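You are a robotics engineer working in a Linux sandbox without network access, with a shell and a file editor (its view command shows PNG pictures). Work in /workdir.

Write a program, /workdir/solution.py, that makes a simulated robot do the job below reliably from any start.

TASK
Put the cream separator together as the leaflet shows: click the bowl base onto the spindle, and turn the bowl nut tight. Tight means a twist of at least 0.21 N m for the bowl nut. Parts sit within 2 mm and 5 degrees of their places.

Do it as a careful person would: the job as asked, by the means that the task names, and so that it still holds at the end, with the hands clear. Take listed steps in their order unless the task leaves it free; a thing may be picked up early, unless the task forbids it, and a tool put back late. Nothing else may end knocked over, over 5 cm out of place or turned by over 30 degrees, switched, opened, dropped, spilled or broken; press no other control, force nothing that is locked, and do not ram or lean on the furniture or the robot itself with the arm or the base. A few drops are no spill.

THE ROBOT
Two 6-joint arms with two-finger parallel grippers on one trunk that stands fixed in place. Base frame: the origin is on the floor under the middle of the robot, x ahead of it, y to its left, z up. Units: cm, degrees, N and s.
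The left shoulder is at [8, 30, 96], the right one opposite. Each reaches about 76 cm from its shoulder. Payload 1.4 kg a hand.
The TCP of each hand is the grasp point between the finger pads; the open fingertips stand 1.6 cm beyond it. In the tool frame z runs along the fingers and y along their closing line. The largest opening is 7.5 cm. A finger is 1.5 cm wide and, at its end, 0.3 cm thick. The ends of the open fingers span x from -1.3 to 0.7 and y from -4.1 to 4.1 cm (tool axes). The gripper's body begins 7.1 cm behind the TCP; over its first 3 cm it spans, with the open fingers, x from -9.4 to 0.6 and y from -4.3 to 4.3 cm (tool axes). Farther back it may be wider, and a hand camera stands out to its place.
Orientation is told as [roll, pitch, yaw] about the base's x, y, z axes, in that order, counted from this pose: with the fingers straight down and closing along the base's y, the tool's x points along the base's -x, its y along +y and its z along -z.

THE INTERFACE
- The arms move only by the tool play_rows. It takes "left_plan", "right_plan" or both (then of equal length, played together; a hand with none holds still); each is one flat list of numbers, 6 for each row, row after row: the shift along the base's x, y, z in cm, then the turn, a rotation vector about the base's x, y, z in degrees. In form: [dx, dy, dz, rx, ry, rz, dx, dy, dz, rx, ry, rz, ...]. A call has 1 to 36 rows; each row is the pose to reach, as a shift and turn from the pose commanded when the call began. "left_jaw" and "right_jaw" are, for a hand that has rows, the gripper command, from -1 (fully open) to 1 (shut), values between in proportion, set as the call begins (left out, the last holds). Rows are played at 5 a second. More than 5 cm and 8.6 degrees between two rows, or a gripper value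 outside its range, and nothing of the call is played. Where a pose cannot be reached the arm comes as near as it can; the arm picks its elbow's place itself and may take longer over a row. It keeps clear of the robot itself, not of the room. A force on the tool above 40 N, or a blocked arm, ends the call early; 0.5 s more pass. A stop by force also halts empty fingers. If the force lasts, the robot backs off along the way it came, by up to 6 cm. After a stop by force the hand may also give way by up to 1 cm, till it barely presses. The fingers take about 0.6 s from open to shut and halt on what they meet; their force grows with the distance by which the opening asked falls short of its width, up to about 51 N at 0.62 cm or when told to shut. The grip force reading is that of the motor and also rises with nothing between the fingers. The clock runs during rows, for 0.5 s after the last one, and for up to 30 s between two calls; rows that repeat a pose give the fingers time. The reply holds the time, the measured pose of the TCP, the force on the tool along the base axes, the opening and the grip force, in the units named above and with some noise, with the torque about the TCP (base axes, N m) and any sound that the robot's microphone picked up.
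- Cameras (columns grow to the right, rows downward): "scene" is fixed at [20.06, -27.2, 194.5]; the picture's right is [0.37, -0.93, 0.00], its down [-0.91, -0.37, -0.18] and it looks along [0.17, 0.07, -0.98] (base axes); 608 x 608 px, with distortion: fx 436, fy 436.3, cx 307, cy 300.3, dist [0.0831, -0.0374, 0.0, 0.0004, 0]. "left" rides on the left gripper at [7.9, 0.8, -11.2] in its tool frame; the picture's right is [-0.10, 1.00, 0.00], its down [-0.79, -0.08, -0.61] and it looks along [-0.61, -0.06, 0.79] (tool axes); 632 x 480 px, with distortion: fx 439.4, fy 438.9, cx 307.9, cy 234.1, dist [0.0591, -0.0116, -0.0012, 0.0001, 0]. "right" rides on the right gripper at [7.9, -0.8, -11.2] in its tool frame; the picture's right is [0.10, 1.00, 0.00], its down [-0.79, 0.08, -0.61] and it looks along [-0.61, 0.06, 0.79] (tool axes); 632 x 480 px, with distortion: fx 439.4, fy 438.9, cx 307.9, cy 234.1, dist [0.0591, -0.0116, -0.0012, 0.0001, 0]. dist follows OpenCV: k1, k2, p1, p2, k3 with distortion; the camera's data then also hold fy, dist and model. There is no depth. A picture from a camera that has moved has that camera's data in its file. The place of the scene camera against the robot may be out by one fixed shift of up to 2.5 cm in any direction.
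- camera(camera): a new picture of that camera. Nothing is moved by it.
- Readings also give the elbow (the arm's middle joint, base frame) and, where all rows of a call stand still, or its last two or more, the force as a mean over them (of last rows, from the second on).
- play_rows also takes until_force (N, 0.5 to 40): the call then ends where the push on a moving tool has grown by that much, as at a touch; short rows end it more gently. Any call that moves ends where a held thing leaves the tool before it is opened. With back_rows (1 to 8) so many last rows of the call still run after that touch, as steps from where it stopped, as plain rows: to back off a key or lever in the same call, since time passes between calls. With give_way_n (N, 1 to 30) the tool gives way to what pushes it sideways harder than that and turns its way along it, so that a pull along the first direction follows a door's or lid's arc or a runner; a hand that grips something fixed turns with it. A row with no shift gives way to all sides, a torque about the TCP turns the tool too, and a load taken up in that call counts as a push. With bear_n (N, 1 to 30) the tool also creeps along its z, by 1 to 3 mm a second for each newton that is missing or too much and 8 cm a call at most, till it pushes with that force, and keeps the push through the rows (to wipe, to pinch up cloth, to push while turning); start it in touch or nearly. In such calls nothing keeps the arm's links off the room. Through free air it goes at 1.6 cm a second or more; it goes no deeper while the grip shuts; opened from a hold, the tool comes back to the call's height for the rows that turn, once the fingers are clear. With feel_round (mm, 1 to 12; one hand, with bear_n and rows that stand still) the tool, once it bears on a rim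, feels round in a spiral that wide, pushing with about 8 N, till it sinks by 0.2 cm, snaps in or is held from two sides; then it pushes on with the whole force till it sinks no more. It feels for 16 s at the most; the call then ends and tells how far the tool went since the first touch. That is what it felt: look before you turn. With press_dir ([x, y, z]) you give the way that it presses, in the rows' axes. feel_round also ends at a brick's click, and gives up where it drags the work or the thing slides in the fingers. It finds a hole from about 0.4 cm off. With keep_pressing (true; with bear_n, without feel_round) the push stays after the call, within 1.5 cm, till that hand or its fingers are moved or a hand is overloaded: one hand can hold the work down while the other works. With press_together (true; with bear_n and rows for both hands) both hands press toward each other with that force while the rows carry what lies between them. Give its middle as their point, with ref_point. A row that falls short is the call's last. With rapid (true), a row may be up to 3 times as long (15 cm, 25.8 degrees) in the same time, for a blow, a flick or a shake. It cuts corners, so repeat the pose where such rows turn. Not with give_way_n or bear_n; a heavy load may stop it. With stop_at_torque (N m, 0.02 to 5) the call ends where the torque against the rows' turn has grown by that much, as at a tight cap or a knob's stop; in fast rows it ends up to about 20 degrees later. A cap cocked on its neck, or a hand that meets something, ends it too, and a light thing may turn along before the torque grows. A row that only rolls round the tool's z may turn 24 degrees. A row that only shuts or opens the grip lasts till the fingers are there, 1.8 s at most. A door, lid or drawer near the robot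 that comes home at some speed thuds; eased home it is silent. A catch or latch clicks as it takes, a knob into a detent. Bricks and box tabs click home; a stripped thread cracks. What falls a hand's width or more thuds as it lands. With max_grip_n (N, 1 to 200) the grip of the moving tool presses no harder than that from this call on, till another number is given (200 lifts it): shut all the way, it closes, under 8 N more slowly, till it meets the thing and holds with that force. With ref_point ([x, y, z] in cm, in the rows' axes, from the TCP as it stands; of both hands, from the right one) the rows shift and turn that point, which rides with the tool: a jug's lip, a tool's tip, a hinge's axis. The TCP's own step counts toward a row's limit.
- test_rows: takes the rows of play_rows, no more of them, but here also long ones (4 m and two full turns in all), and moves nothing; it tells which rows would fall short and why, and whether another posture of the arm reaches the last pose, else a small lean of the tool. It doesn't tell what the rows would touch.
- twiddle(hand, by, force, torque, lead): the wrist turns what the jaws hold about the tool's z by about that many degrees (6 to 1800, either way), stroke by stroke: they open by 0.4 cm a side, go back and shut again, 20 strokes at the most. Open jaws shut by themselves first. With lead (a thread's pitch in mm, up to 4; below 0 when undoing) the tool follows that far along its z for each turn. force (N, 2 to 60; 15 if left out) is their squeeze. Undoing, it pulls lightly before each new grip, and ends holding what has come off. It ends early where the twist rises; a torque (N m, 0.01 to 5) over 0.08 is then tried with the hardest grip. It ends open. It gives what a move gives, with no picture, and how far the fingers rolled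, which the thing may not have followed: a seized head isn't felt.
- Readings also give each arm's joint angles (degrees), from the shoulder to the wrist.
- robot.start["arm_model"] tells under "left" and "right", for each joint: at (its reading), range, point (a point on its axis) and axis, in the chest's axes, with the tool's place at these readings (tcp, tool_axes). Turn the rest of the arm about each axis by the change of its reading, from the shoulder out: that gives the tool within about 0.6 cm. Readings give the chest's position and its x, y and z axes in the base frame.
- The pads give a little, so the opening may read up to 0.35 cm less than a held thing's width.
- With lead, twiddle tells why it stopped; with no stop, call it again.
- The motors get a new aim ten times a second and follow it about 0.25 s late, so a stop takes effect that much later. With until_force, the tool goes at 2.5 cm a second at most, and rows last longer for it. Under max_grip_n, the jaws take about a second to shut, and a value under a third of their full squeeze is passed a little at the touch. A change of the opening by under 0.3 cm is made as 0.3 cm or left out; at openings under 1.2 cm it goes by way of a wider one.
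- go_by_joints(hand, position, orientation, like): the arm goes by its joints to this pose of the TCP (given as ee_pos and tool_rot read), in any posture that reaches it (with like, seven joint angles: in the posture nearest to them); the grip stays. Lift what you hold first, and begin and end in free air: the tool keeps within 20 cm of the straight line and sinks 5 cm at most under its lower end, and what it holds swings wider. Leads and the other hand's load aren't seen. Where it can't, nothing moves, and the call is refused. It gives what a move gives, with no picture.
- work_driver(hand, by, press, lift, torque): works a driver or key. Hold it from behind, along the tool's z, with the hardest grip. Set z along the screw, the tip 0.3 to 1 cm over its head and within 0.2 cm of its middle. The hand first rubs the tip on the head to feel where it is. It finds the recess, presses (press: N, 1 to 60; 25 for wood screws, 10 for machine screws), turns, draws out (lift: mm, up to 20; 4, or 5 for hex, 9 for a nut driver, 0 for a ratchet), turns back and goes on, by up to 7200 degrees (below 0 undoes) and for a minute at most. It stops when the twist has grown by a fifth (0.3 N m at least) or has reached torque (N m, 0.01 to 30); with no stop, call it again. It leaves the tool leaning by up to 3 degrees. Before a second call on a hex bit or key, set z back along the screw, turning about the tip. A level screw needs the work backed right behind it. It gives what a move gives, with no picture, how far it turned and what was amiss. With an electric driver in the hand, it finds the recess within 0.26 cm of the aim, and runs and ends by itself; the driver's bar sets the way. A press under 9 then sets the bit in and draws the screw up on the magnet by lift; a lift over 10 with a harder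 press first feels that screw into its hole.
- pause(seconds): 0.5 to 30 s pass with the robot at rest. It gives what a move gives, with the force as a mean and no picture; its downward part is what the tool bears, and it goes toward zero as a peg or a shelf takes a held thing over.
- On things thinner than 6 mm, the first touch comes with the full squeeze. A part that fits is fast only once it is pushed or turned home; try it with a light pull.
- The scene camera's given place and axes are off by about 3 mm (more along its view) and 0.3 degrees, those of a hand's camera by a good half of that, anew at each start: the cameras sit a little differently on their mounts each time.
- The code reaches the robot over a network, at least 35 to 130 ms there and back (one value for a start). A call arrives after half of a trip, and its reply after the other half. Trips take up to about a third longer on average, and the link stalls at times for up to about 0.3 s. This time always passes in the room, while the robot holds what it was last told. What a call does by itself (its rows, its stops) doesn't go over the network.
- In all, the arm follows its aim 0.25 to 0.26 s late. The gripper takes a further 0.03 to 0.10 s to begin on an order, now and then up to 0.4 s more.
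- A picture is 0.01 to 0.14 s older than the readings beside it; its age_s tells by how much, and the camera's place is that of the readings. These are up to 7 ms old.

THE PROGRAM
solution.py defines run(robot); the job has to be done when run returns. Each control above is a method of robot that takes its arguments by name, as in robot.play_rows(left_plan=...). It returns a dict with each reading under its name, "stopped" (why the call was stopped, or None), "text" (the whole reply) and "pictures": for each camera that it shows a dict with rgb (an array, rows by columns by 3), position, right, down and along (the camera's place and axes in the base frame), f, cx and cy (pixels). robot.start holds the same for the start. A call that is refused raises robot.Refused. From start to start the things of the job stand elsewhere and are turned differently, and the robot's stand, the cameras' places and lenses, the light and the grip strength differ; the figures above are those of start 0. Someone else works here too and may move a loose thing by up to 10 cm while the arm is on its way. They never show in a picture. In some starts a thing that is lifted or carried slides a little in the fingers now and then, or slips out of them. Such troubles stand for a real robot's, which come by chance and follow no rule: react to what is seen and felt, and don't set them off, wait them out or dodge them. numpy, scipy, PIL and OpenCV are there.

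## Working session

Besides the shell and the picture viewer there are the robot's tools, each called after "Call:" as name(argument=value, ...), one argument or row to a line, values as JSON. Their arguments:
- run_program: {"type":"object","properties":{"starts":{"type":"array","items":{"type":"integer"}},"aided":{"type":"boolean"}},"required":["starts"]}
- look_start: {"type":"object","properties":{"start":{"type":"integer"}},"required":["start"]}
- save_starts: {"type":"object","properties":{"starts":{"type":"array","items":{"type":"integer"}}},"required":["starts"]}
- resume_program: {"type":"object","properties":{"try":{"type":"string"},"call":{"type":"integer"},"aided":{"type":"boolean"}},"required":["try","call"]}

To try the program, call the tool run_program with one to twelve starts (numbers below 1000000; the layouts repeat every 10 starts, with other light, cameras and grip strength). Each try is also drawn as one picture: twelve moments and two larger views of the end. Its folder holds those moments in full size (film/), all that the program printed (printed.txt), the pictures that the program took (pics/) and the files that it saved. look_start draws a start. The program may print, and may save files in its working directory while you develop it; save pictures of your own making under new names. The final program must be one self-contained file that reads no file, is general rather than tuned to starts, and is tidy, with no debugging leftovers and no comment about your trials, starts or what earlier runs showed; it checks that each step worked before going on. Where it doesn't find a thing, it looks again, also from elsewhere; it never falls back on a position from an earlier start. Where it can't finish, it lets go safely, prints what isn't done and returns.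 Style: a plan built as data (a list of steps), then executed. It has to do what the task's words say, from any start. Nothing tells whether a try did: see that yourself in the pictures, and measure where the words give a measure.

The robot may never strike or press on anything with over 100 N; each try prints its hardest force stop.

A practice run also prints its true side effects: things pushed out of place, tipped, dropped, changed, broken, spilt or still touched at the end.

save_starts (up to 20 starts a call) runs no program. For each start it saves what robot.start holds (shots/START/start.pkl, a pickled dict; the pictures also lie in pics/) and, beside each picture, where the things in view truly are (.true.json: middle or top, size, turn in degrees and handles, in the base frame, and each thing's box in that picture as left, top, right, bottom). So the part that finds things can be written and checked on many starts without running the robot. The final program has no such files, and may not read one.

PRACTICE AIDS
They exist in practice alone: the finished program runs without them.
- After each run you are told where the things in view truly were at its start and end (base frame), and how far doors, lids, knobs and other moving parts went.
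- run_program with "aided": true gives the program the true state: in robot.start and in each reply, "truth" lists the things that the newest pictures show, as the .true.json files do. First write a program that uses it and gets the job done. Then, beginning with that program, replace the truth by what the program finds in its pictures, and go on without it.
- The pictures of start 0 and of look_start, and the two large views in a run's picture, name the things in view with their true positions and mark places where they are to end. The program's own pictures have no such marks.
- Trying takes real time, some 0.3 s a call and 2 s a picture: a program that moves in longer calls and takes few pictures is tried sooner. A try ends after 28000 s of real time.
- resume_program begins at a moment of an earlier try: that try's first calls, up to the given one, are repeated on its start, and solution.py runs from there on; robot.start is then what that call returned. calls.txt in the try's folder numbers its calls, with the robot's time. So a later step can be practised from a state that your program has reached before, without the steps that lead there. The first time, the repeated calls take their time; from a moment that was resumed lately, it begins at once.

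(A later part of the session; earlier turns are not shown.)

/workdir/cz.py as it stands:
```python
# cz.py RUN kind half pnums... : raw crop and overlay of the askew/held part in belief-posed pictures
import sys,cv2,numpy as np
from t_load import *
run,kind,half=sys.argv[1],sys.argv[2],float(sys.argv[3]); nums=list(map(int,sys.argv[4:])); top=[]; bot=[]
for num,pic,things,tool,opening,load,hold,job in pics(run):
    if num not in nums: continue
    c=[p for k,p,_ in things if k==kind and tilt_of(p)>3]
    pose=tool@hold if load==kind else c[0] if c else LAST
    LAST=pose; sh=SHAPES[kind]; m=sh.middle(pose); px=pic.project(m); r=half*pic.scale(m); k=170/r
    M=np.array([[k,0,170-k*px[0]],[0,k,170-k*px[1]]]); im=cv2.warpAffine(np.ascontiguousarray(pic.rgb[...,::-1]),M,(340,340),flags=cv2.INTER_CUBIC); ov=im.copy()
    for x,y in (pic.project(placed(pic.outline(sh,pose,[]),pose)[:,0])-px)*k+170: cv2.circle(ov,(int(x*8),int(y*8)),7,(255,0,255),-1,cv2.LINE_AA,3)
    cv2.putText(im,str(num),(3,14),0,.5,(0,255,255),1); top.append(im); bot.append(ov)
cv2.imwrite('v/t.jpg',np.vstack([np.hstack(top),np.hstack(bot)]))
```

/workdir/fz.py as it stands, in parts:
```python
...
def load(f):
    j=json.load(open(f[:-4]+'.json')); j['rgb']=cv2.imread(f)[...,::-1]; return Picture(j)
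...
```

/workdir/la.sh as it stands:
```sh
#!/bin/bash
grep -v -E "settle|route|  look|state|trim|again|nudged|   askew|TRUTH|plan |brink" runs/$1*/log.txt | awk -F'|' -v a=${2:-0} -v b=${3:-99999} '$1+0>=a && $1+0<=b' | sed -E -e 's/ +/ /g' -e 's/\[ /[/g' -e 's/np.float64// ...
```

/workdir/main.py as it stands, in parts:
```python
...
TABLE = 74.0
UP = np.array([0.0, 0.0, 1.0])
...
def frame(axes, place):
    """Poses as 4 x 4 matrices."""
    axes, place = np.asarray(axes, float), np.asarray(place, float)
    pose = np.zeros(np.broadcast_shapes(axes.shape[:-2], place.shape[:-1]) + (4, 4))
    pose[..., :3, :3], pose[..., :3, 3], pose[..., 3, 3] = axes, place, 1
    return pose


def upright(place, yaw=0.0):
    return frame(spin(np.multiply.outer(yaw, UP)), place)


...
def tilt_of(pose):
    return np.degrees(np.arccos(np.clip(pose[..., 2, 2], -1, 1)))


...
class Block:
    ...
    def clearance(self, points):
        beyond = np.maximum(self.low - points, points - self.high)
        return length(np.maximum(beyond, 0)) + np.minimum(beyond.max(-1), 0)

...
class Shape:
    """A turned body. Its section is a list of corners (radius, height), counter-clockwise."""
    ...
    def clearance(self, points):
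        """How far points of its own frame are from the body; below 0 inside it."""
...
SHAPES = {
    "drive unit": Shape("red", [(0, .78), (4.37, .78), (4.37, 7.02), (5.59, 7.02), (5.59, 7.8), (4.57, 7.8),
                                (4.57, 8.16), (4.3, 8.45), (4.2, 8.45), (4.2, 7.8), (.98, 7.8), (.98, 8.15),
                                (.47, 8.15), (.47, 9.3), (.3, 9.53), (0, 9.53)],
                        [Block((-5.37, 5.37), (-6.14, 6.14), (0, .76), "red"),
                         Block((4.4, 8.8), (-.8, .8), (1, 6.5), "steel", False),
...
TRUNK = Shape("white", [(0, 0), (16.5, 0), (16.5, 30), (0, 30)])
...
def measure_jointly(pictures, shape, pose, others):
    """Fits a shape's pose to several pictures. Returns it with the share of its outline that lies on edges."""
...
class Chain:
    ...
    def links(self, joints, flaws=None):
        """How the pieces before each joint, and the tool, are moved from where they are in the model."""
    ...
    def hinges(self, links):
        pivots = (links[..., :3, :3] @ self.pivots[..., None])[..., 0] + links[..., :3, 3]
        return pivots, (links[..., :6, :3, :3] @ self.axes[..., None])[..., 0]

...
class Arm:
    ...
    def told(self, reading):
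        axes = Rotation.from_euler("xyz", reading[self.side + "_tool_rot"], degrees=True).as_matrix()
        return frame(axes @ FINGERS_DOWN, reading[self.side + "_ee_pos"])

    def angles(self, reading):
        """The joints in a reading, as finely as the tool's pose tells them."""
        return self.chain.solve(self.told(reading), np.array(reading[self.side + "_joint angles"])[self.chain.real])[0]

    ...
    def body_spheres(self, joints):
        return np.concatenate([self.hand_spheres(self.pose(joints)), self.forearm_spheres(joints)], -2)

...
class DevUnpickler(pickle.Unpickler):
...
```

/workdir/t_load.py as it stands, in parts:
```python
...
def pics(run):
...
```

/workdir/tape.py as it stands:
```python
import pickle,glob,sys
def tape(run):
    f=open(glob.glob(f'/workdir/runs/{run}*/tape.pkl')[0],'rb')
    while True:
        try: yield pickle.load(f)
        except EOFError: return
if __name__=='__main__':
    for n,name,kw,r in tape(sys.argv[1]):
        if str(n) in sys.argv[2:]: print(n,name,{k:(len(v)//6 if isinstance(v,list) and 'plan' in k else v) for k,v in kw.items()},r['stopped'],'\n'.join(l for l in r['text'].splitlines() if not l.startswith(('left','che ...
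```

View /workdir/v/t.jpg

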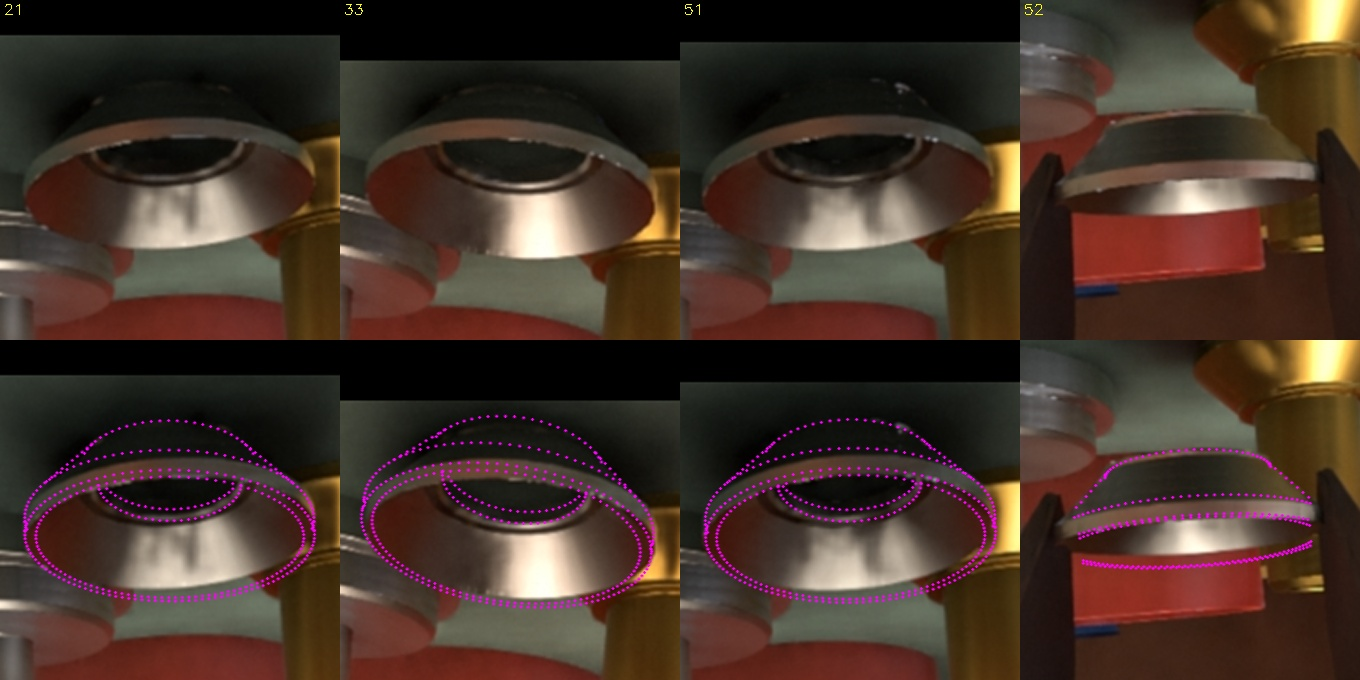

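```bash
cd /workdir; cat > t_under.py <<'EOF'
from t_load import *
sets=[]
for run,groups,pl in (('032_start95',[(18,19,20),(30,31,32)],(39.47,-21.26)),('032_start95',[(56,57,58)],(48,41.4)),('032_start100',[(33,34,35)],(45,-23.83)),('032_start100',[(46,47,48)],(39.08,-56.31))):
    P={num:(pic,things) for num,pic,things,*_ in pics(run) if any(num in g for g in groups)}
    for g in groups: sets.append(([P[n][0] for n in g],[(SHAPES[k],p) for k,p,_ in P[g[0]][1]],frame(np.diag([1.,-1,-1]),[*pl,75.33])))
pickle.dump(sets,open('under.pkl','wb'))
def ev(sec):
    sh=Shape("steel",sec); r=[measure_jointly(p,sh,g,o) for p,o,g in sets]
    print(sec[-3:],' '.join('%.2f/%.0f/%.2f'%(s,tilt_of(p),p[2,3]-74) for p,s in r),'%.3f'%np.mean([s for _,s in r]),flush=True)
B=[(2.48,0),(2.48,.3),(1.55,1.33),(1.25,1.33)]
ev([(2.3,0)]+B+[(1.25,1.1)])
for z in (1.0,1.1,1.2):
  for r in (1.4,1.47,1.55): ev(B+[(1.25,z),(r,z)])
ev([(2.48,0.04),(2.48,.3),(1.55,1.33),(1.25,1.33),(1.25,1.1),(1.5,1.1)])
EOF
OMP_NUM_THREADS=1 python3 t_under.py
```

```text
[(1.55, 1.33), (1.25, 1.33), (1.25, 1.1)] 0.54/175/1.39 0.53/175/1.41 0.45/177/1.38 0.54/176/1.40 0.56/176/1.27 0.524
[(1.25, 1.33), (1.25, 1.0), (1.4, 1.0)] 0.67/178/1.35 0.67/178/1.38 0.65/179/1.27 0.65/178/1.39 0.75/179/1.28 0.678
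[(1.25, 1.33), (1.25, 1.0), (1.47, 1.0)] 0.55/177/1.47 0.56/177/1.49 0.58/179/1.27 0.70/177/1.41 0.69/177/1.25 0.618
[(1.25, 1.33), (1.25, 1.0), (1.55, 1.0)] 0.74/177/1.41 0.73/177/1.43 0.62/178/1.33 0.75/177/1.40 0.76/178/1.36 0.720
[(1.25, 1.33), (1.25, 1.1), (1.4, 1.1)] 0.67/178/1.34 0.66/178/1.37 0.65/179/1.29 0.67/177/1.39 0.71/178/1.28 0.673
[(1.25, 1.33), (1.25, 1.1), (1.47, 1.1)] 0.60/177/1.47 0.62/177/1.49 0.61/178/1.27 0.69/177/1.41 0.73/176/1.25 0.652
[(1.25, 1.33), (1.25, 1.1), (1.55, 1.1)] 0.76/177/1.42 0.74/176/1.45 0.60/178/1.36 0.71/177/1.42 0.74/178/1.34 0.709
[(1.25, 1.33), (1.25, 1.2), (1.4, 1.2)] 0.59/178/1.35 0.57/177/1.38 0.63/178/1.30 0.69/177/1.40 0.68/177/1.28 0.632
[(1.25, 1.33), (1.25, 1.2), (1.47, 1.2)] 0.61/177/1.47 0.64/176/1.51 0.62/178/1.28 0.73/177/1.41 0.74/177/1.27 0.666
[(1.25, 1.33), (1.25, 1.2), (1.55, 1.2)] 0.74/176/1.43 0.74/176/1.45 0.60/178/1.34 0.72/176/1.43 0.71/177/1.30 0.703
[(1.25, 1.33), (1.25, 1.1), (1.5, 1.1)] 0.66/177/1.50 0.67/176/1.52 0.61/179/1.32 0.78/177/1.46 0.74/177/1.33 0.690
```

```bash
cd /workdir; cat tape.py; cat > t_body.py <<'EOF'
from t_load import *
run='032_start100'
job=DevUnpickler(open(sorted(glob.glob(f'runs/{run}/state/*.pkl'))[0],'rb')).load()['job']; arm=job.world.arms[0]
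for n,name,kw,r in tape(run):
    if n in (71,72,73,184,185,186,187,188,191,194,196):
        j=arm.angles(r); piv=arm.chain.hinges(arm.chain.links(j))[0]
        print(n,name,j.round(),'tcp',np.round(r['right_ee_pos']),'elbow',piv[2].round(),'wrist',piv[3].round(),piv[4].round(),'trunk',clearance(arm.body_spheres(j),[(TRUNK,upright(UP*TABLE))]).round(1),'cam',(arm.told(r)@arm.mount)[:3,3].round(),'left',np.round(r['left_ee_pos']),np.round(r['left_elbow']))
        if 'reach' in r['text']: print('     ',[l for l in r['text'].splitlines() if 'reach' in l][0][-110:])
EOF
python3 t_body.py; grep -l "robot's body" runs/0[23]*/log.txt
```

```text
import pickle,glob,sys
def tape(run):
    f=open(glob.glob(f'/workdir/runs/{run}*/tape.pkl')[0],'rb')
    while True:
        try: yield pickle.load(f)
        except EOFError: return
if __name__=='__main__':
    for n,name,kw,r in tape(sys.argv[1]):
        if str(n) in sys.argv[2:]: print(n,name,{k:(len(v)//6 if isinstance(v,list) and 'plan' in k else v) for k,v in kw.items()},r['stopped'],'\n'.join(l for l in r['text'].splitlines() if not l.startswith(('left','chest'))))
71 play_rows [ 59.  65.  53.  59. 142. -85.] tcp [46.  5. 87.] elbow [ 19.  -8. 107.] wrist [ 32.  13. 101.] [34. 17. 94.] trunk 0.5 cam [ 42.   7. 100.] left [ 15.  55. 104.] [  7.  32. 122.]
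72 play_rows [ 75.  70.  56.  57. 151. -96.] tcp [35. 14. 84.] elbow [ 13.  -4. 105.] wrist [19. 18. 96.] [20. 22. 88.] trunk -6.5 cam [30. 18. 96.] left [ 15.  55. 104.] [  7.  32. 122.]
      hed as far as the arm can: row 8 (row 8: the arm would meet the robot's body; short by 0.8 cm and 0.0 degrees)
73 go_by_joints [ 75.  70.  56.  57. 151. -96.] tcp [35. 14. 84.] elbow [ 13.  -4. 105.] wrist [19. 18. 96.] [20. 22. 88.] trunk -6.5 cam [30. 18. 96.] left [ 15.  55. 104.] [  7.  32. 122.]
184 play_rows [ 42.  51.  59.  70. 131. -72.] tcp [50. -9. 93.] elbow [ 23. -15. 113.] wrist [ 41.   2. 110.] [ 44.   5. 103.] trunk 16.7 cam [ 47.  -9. 106.] left [ 15.  55. 104.] [  7.  32. 122.]
185 play_rows [ 78.  74.  40.  79. 160. -84.] tcp [33. 15. 90.] elbow [ 12.  -3. 103.] wrist [17. 21. 98.] [17. 23. 90.] trunk -7.4 cam [ 26.  19. 101.] left [ 15.  55. 104.] [  7.  32. 122.]
      d as far as the arm can: row 15 (row 15: the arm would meet the robot's body; short by 0.8 cm and 0.0 degrees)
186 go_by_joints [ 78.  75.  40.  79. 160. -84.] tcp [33. 15. 90.] elbow [ 12.  -3. 103.] wrist [17. 21. 98.] [17. 23. 90.] trunk -7.4 cam [ 26.  19. 101.] left [ 15.  55. 104.] [  7.  32. 122.]
187 play_rows [ 78.  75.  40.  80. 160. -84.] tcp [33. 15. 90.] elbow [ 12.  -3. 103.] wrist [17. 21. 98.] [18. 23. 90.] trunk -7.4 cam [ 26.  19. 101.] left [ 15.  55. 104.] [  7.  32. 122.]
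188 play_rows [ 78.  74.  42.  77. 160. -85.] tcp [33. 15. 89.] elbow [ 12.  -3. 103.] wrist [17. 21. 98.] [18. 23. 90.] trunk -7.5 cam [ 26.  19. 100.] left [ 15.  55. 104.] [  7.  32. 122.]
      hed as far as the arm can: row 1 (row 1: the arm would meet the robot's body; short by 1.3 cm and 0.0 degrees)
191 play_rows [ 78.  75.  42.  77. 160. -84.] tcp [33. 15. 89.] elbow [ 12.  -3. 103.] wrist [17. 21. 97.] [18. 23. 89.] trunk -7.5 cam [ 26.  19. 100.] left [ 15.  55. 104.] [  7.  32. 122.]
      hed as far as the arm can: row 1 (row 1: the arm would meet the robot's body; short by 1.5 cm and 1.0 degrees)
194 play_rows [ 78.  74.  44.  74. 160. -85.] tcp [33. 15. 88.] elbow [ 12.  -3. 103.] wrist [17. 21. 97.] [18. 23. 89.] trunk -7.5 cam [26. 19. 99.] left [ 15.  55. 104.] [  7.  32. 122.]
      hed as far as the arm can: row 1 (row 1: the arm would meet the robot's body; short by 2.7 cm and 1.0 degrees)
196 play_rows [ 78.  74.  44.  74. 160. -85.] tcp [33. 15. 88.] elbow [ 12.  -3. 103.] wrist [17. 21. 97.] [18. 23. 89.] trunk -7.5 cam [26. 19. 99.] left [ 15.  55. 104.] [  7.  32. 122.]
      hed as far as the arm can: row 1 (row 1: the arm would meet the robot's body; short by 1.2 cm and 0.0 degrees)
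runs/023_start52/log.txt
runs/023_start56/log.txt
runs/026_start80/log.txt
runs/030_start94/log.txt
runs/032_start100/log.txt
```

View /workdir/runs/032_start100/film.png

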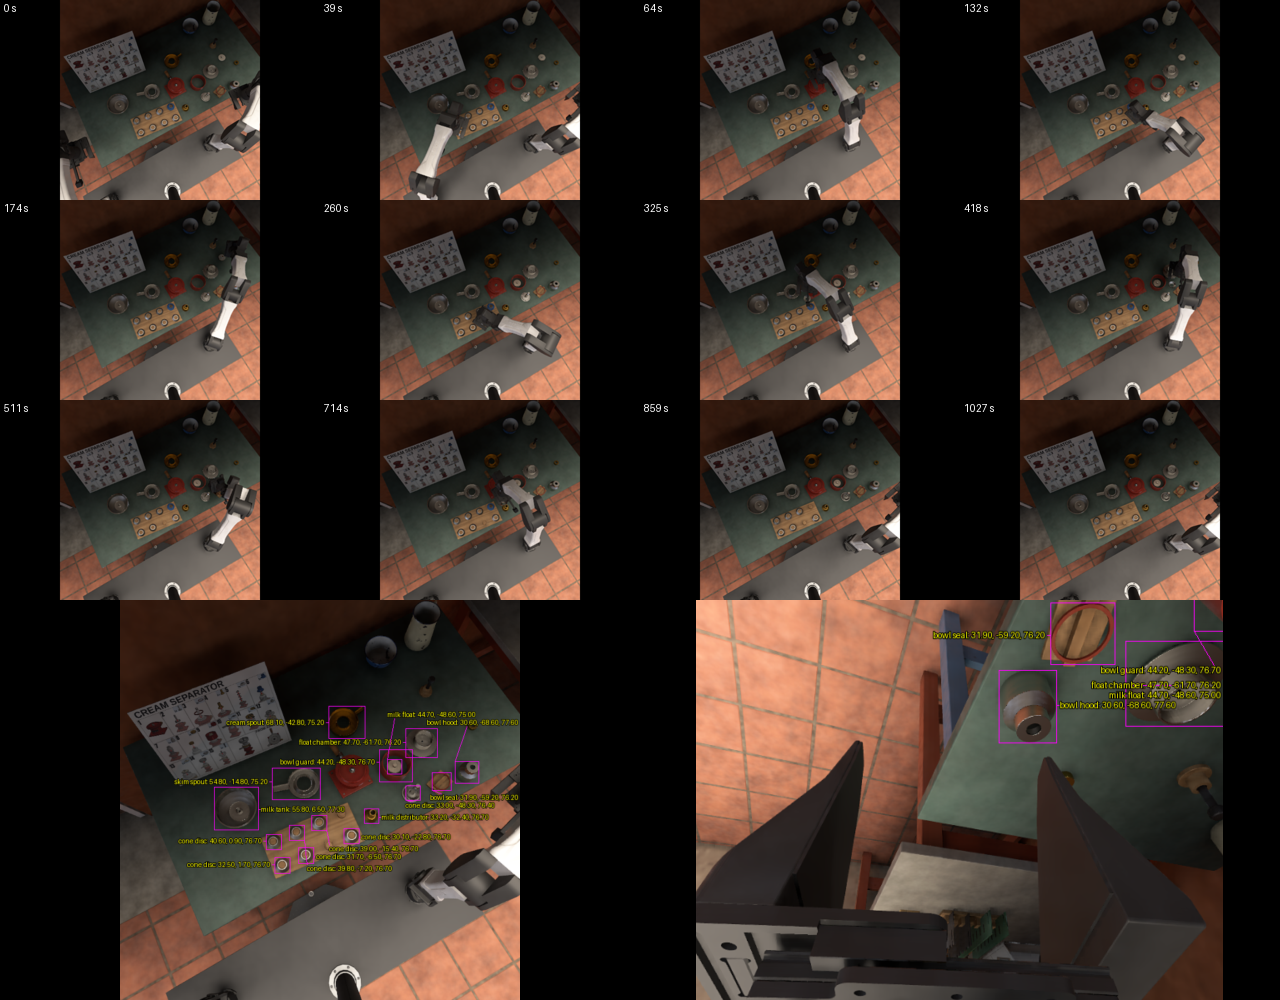

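```bash
cd /workdir; cat > t_body.py <<'EOF'
from t_load import *
for run in ('023_start52','023_start56','026_start80','030_start94','032_start100','027_start90','027_start93','027_start97'):
  st=sorted(glob.glob(f'runs/{run}/state/*.pkl'))
  job=DevUnpickler(open(st[0],'rb')).load()['job']; low=[]
  for n,name,kw,r in tape(run):
    if name!='play_rows': continue
    arm=job.world.arms['left_plan' in kw]; arm.chain.real=[0,1,3,4,5,6]
    j=arm.angles(r); piv=arm.chain.hinges(arm.chain.links(j))[0]; c=clearance(arm.body_spheres(j),[(TRUNK,upright(UP*TABLE))])
    if "robot's body" in r['text']: print(run,n,arm.side,j.round(),'elbow',piv[2].round(),'wrist',piv[3].round(),'trunk',c.round(1))
    else: low.append(round(float(c),1))
  print(run,'least otherwise',sorted(low)[:8])
EOF
python3 t_body.py 2>&1 | cut -c1-150; grep -B6 -A3 "robot's body" runs/030_start94/log.txt runs/026_start80/log.txt | grep -v settle | cut -c1-170 | head -30
```

```text
023_start52 629 left [ 51.   1. 149.  -9.  88.  -3.] elbow [  8.  28. 122.] wrist [ 18.  15. 104.] trunk 1.3
023_start52 least otherwise [1.1, 1.2, 1.3, 1.3, 1.3, 1.3, 1.3, 1.3]
023_start56 242 right [ 46.  -8. 158. -21.  92.   2.] elbow [  5. -31. 122.] wrist [ 17. -19. 104.] trunk 2.5
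023_start56 least otherwise [-1.2, -1.2, -1.2, -1.0, -0.9, -0.2, -0.1, 0.2]
026_start80 118 right [ 19.   5. 150.   2.  96.   2.] elbow [ 10. -29. 122.] wrist [ 25. -23. 103.] trunk 9.8
026_start80 124 right [ 25.   1. 149.  10. 113.  35.] elbow [  8. -29. 122.] wrist [ 24. -22. 104.] trunk 10.7
026_start80 least otherwise [0.9, 0.9, 1.0, 2.1, 2.1, 2.1, 2.4, 2.7]
030_start94 126 left [-31.  33. 166. -36.  45.  54.] elbow [ 20.  38. 118.] wrist [18. 37. 93.] trunk 0.2
030_start94 least otherwise [0.2, 0.2, 0.2, 0.2, 0.2, 0.2, 0.2, 0.2]
032_start100 72 right [ 75.  70.  56.  57. 151. -96.] elbow [ 13.  -4. 105.] wrist [19. 18. 96.] trunk -6.5
032_start100 185 right [ 78.  74.  40.  79. 160. -84.] elbow [ 12.  -3. 103.] wrist [17. 21. 98.] trunk -7.4
032_start100 188 right [ 78.  74.  42.  77. 160. -85.] elbow [ 12.  -3. 103.] wrist [17. 21. 98.] trunk -7.5
032_start100 191 right [ 78.  75.  42.  77. 160. -84.] elbow [ 12.  -3. 103.] wrist [17. 21. 97.] trunk -7.5
032_start100 194 right [ 78.  74.  44.  74. 160. -85.] elbow [ 12.  -3. 103.] wrist [17. 21. 97.] trunk -7.5
032_start100 196 right [ 78.  74.  44.  74. 160. -85.] elbow [ 12.  -3. 103.] wrist [17. 21. 97.] trunk -7.5
032_start100 least otherwise [-7.5, -7.5, -7.4, -6.5, 0.5, 0.8, 0.8, 0.9]
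Traceback (most recent call last):
  File "/workdir/t_body.py", line 4, in <module>
    job=DevUnpickler(open(st[0],'rb')).load()['job']; low=[]
                          ~~^^^
IndexError: list index out of range
runs/030_start94/log.txt-125|p28   spot cone disc [50.32 15.5  76.1 ] [62.84 17.03 74.  ] 0.27
runs/030_start94/log.txt-125|p28   spot skim spout [63.75  3.21 74.01] False 0
runs/030_start94/log.txt-125|p29   look left jump [0. 0. 0. 0. 0. 0.] top0 tank0 disc0 peg0 disc0 peg0 disc0 peg0 disc0 peg0 disc0 peg0 disc0 peg0 disc0 peg0 skim0
runs/030_start94/log.txt-125|p29   load 0.83 moved [-0.02  0.    0.01 -0.01 -0.08 -0.04] tilt 11.18 opening 2.28
runs/030_start94/log.txt-125|p29   aim 4 19.53
runs/030_start94/log.txt-125|p29 TROUBLE the hand does not come to rest over its place
runs/030_start94/log.txt:126|p29    SHORT ["left hand out of reach, approached as far as the arm can: row 31 (row 31: the arm would meet the robot's body; short by 0.6 cm
runs/030_start94/log.txt-131|p29    HEARD ['heard: thud']
runs/030_start94/log.txt-132|p29 FIND milk distributor [26.86 22.84 76.49] True
runs/030_start94/log.txt-132|p29 TROUBLE there is no free way for the arm
--
runs/026_start80/log.txt-113|p36   plan cone disc [ 30.33 -22.43  76.1 ] 13 7 direct 6.9 [np.float64(6.9)]
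runs/026_start80/log.txt-113|p36 LEG cone disc right 25 0 swing -7.31 3.4 to [ 48.74 -32.61  84.37] elbow 149.42 88.38
runs/026_start80/log.txt-114|p36   route 1 -0.04
runs/026_start80/log.txt-117|p37   look right jump [-0.02  0.07 -0.01  0.01  0.12  0.05] top83 disc87 peg96 disc83 peg92 disc92 tank61 disc78 peg90 disc82 peg72 disc79 pe
runs/026_start80/log.txt-117|p37   aim 0 0.03
runs/026_start80/log.txt:118|p37    SHORT ["right hand out of reach, approached as far as the arm can: row 4 (row 4: the arm would meet the robot's body; short by 0.5 cm 
runs/026_start80/log.txt-119|p37 TROUBLE a pose was out of reach 
runs/026_start80/log.txt-121|p37   plan cone disc [ 30.32 -22.42  76.09] 13 7 direct 7.3 [np.float64(7.3)]
runs/026_start80/log.txt-121|p37 LEG cone disc right 30 0 swing -37.33 3.42 to [ 48.75 -32.61  84.37] elbow 149.77 95.89
runs/026_start80/log.txt-122|p37   route 1 -4.83
runs/026_start80/log.txt:124|p37    SHORT ["right hand out of reach, approached as far as the arm can: row 7 (row 7: the arm would meet the robot's body; short by 0.6 cm 
runs/026_start80/log.txt-125|p37 TROUBLE a pose was out of reach 
runs/026_start80/log.txt-125|p37   plan cone disc [ 30.32 -22.42  76.09] 13 7 direct 7.5 [np.float64(7.5)]
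runs/026_start80/log.txt-125|p37 LEG cone disc right 35 0 swing 42.67 3.42 to [ 48.75 -32.61  84.37] elbow 151.94 102.85
```

```bash
cd /workdir; ./la.sh 032_start95 458 471 | cut -c1-200; ./la.sh 032_start95 555 | grep -v -E "FIND|ASKEW" | cut -c1-150; python3 cz.py 032_start95 "tank stopper" 6 116 117 134 142 2>&1 | tail -3
```

```text
463|p151 FIND tank stopper [48.46 -40. 74. ] True
465|p152 spot tank stopper [48.46 -40. 74. ] [46.41 -39.42 74. ] .31
467|p152 NOVEL tank stopper [([51.16, -40.74, 74. ]), ([74.98, -52.62, 74. ]), ([49.27, 41.48, 74. ]), ([72.25, -50.8 , 74.67]), ([48.46, -4
467|p152 FIND tank stopper [51.16 -40.74 74. ] True
469|p153 spot tank stopper [48.46 -40. 74. ] [49. -40.23 74. ] .44
470|p154 RESULT tank stopper True False 6
559|p190 aim 0 .16
561|p191 aim 1 .04
564|p191 shut [-.15 .13 -.13] 2.3 52.4
566|p192 load .8 moved [.01 .01 -.02 -.09 .84 .07] tilt 1.19 opening 2.3
568|p192 DROP milk distributor [49.39 -57.1 80.31] 70.3
573|p193 spot milk distributor [49.52 -57.16 80.34] False 0
575|p193 NOVEL milk distributor [([50.12, -51.31, 74. ]), ([71.93, -50.38, 74. ]), ([38.79, -1.53, 74. ]), ([72.6 , -51.05, 74. ]), ([49.52,
577|p194 spot milk distributor [49.52 -57.16 80.34] [43.55 -55.16 74. ] .35
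583|p196 spot tank stopper [49.09 -40.25 74. ] False 0
583|p197 spot askew milk distributor [50.12 -51.31 74. ] .75 (([50.36, -50.62, 75.8 ]), (104.88), 82.18) 
583|p197 pick up milk distributor 180 37 3.53
583|p197 PICK milk distributor ('right', 50, 0, (-70.02), w2.36, low=(-1.92)
587|p198 aim 0 .23
594|p199 aim 1 .09
597|p199 shut [-.23 -.06 -.33] 2.3 51.6
599|p199 spot tank stopper [49.09 -40.25 74. ] False 0
599|p200 load .77 moved [.01 -.03 .01 .12 .26 .15] tilt 104.64 opening 2.3
599|p200 ASIDE milk distributor [42.46 -48. 74. ] pitch -45 swing -105.0 lean 9.71 drop .0 cost 2.61
607|p201 spot tank stopper [49.09 -40.25 74. ] False 0
607|p202 spot milk distributor [42.46 -48. 74. ] [42.34 -47.88 74. ] .8
608|p202 spot tank stopper [49.09 -40.25 74. ] False 0
608|p203 RESULT milk distributor True False 1
```

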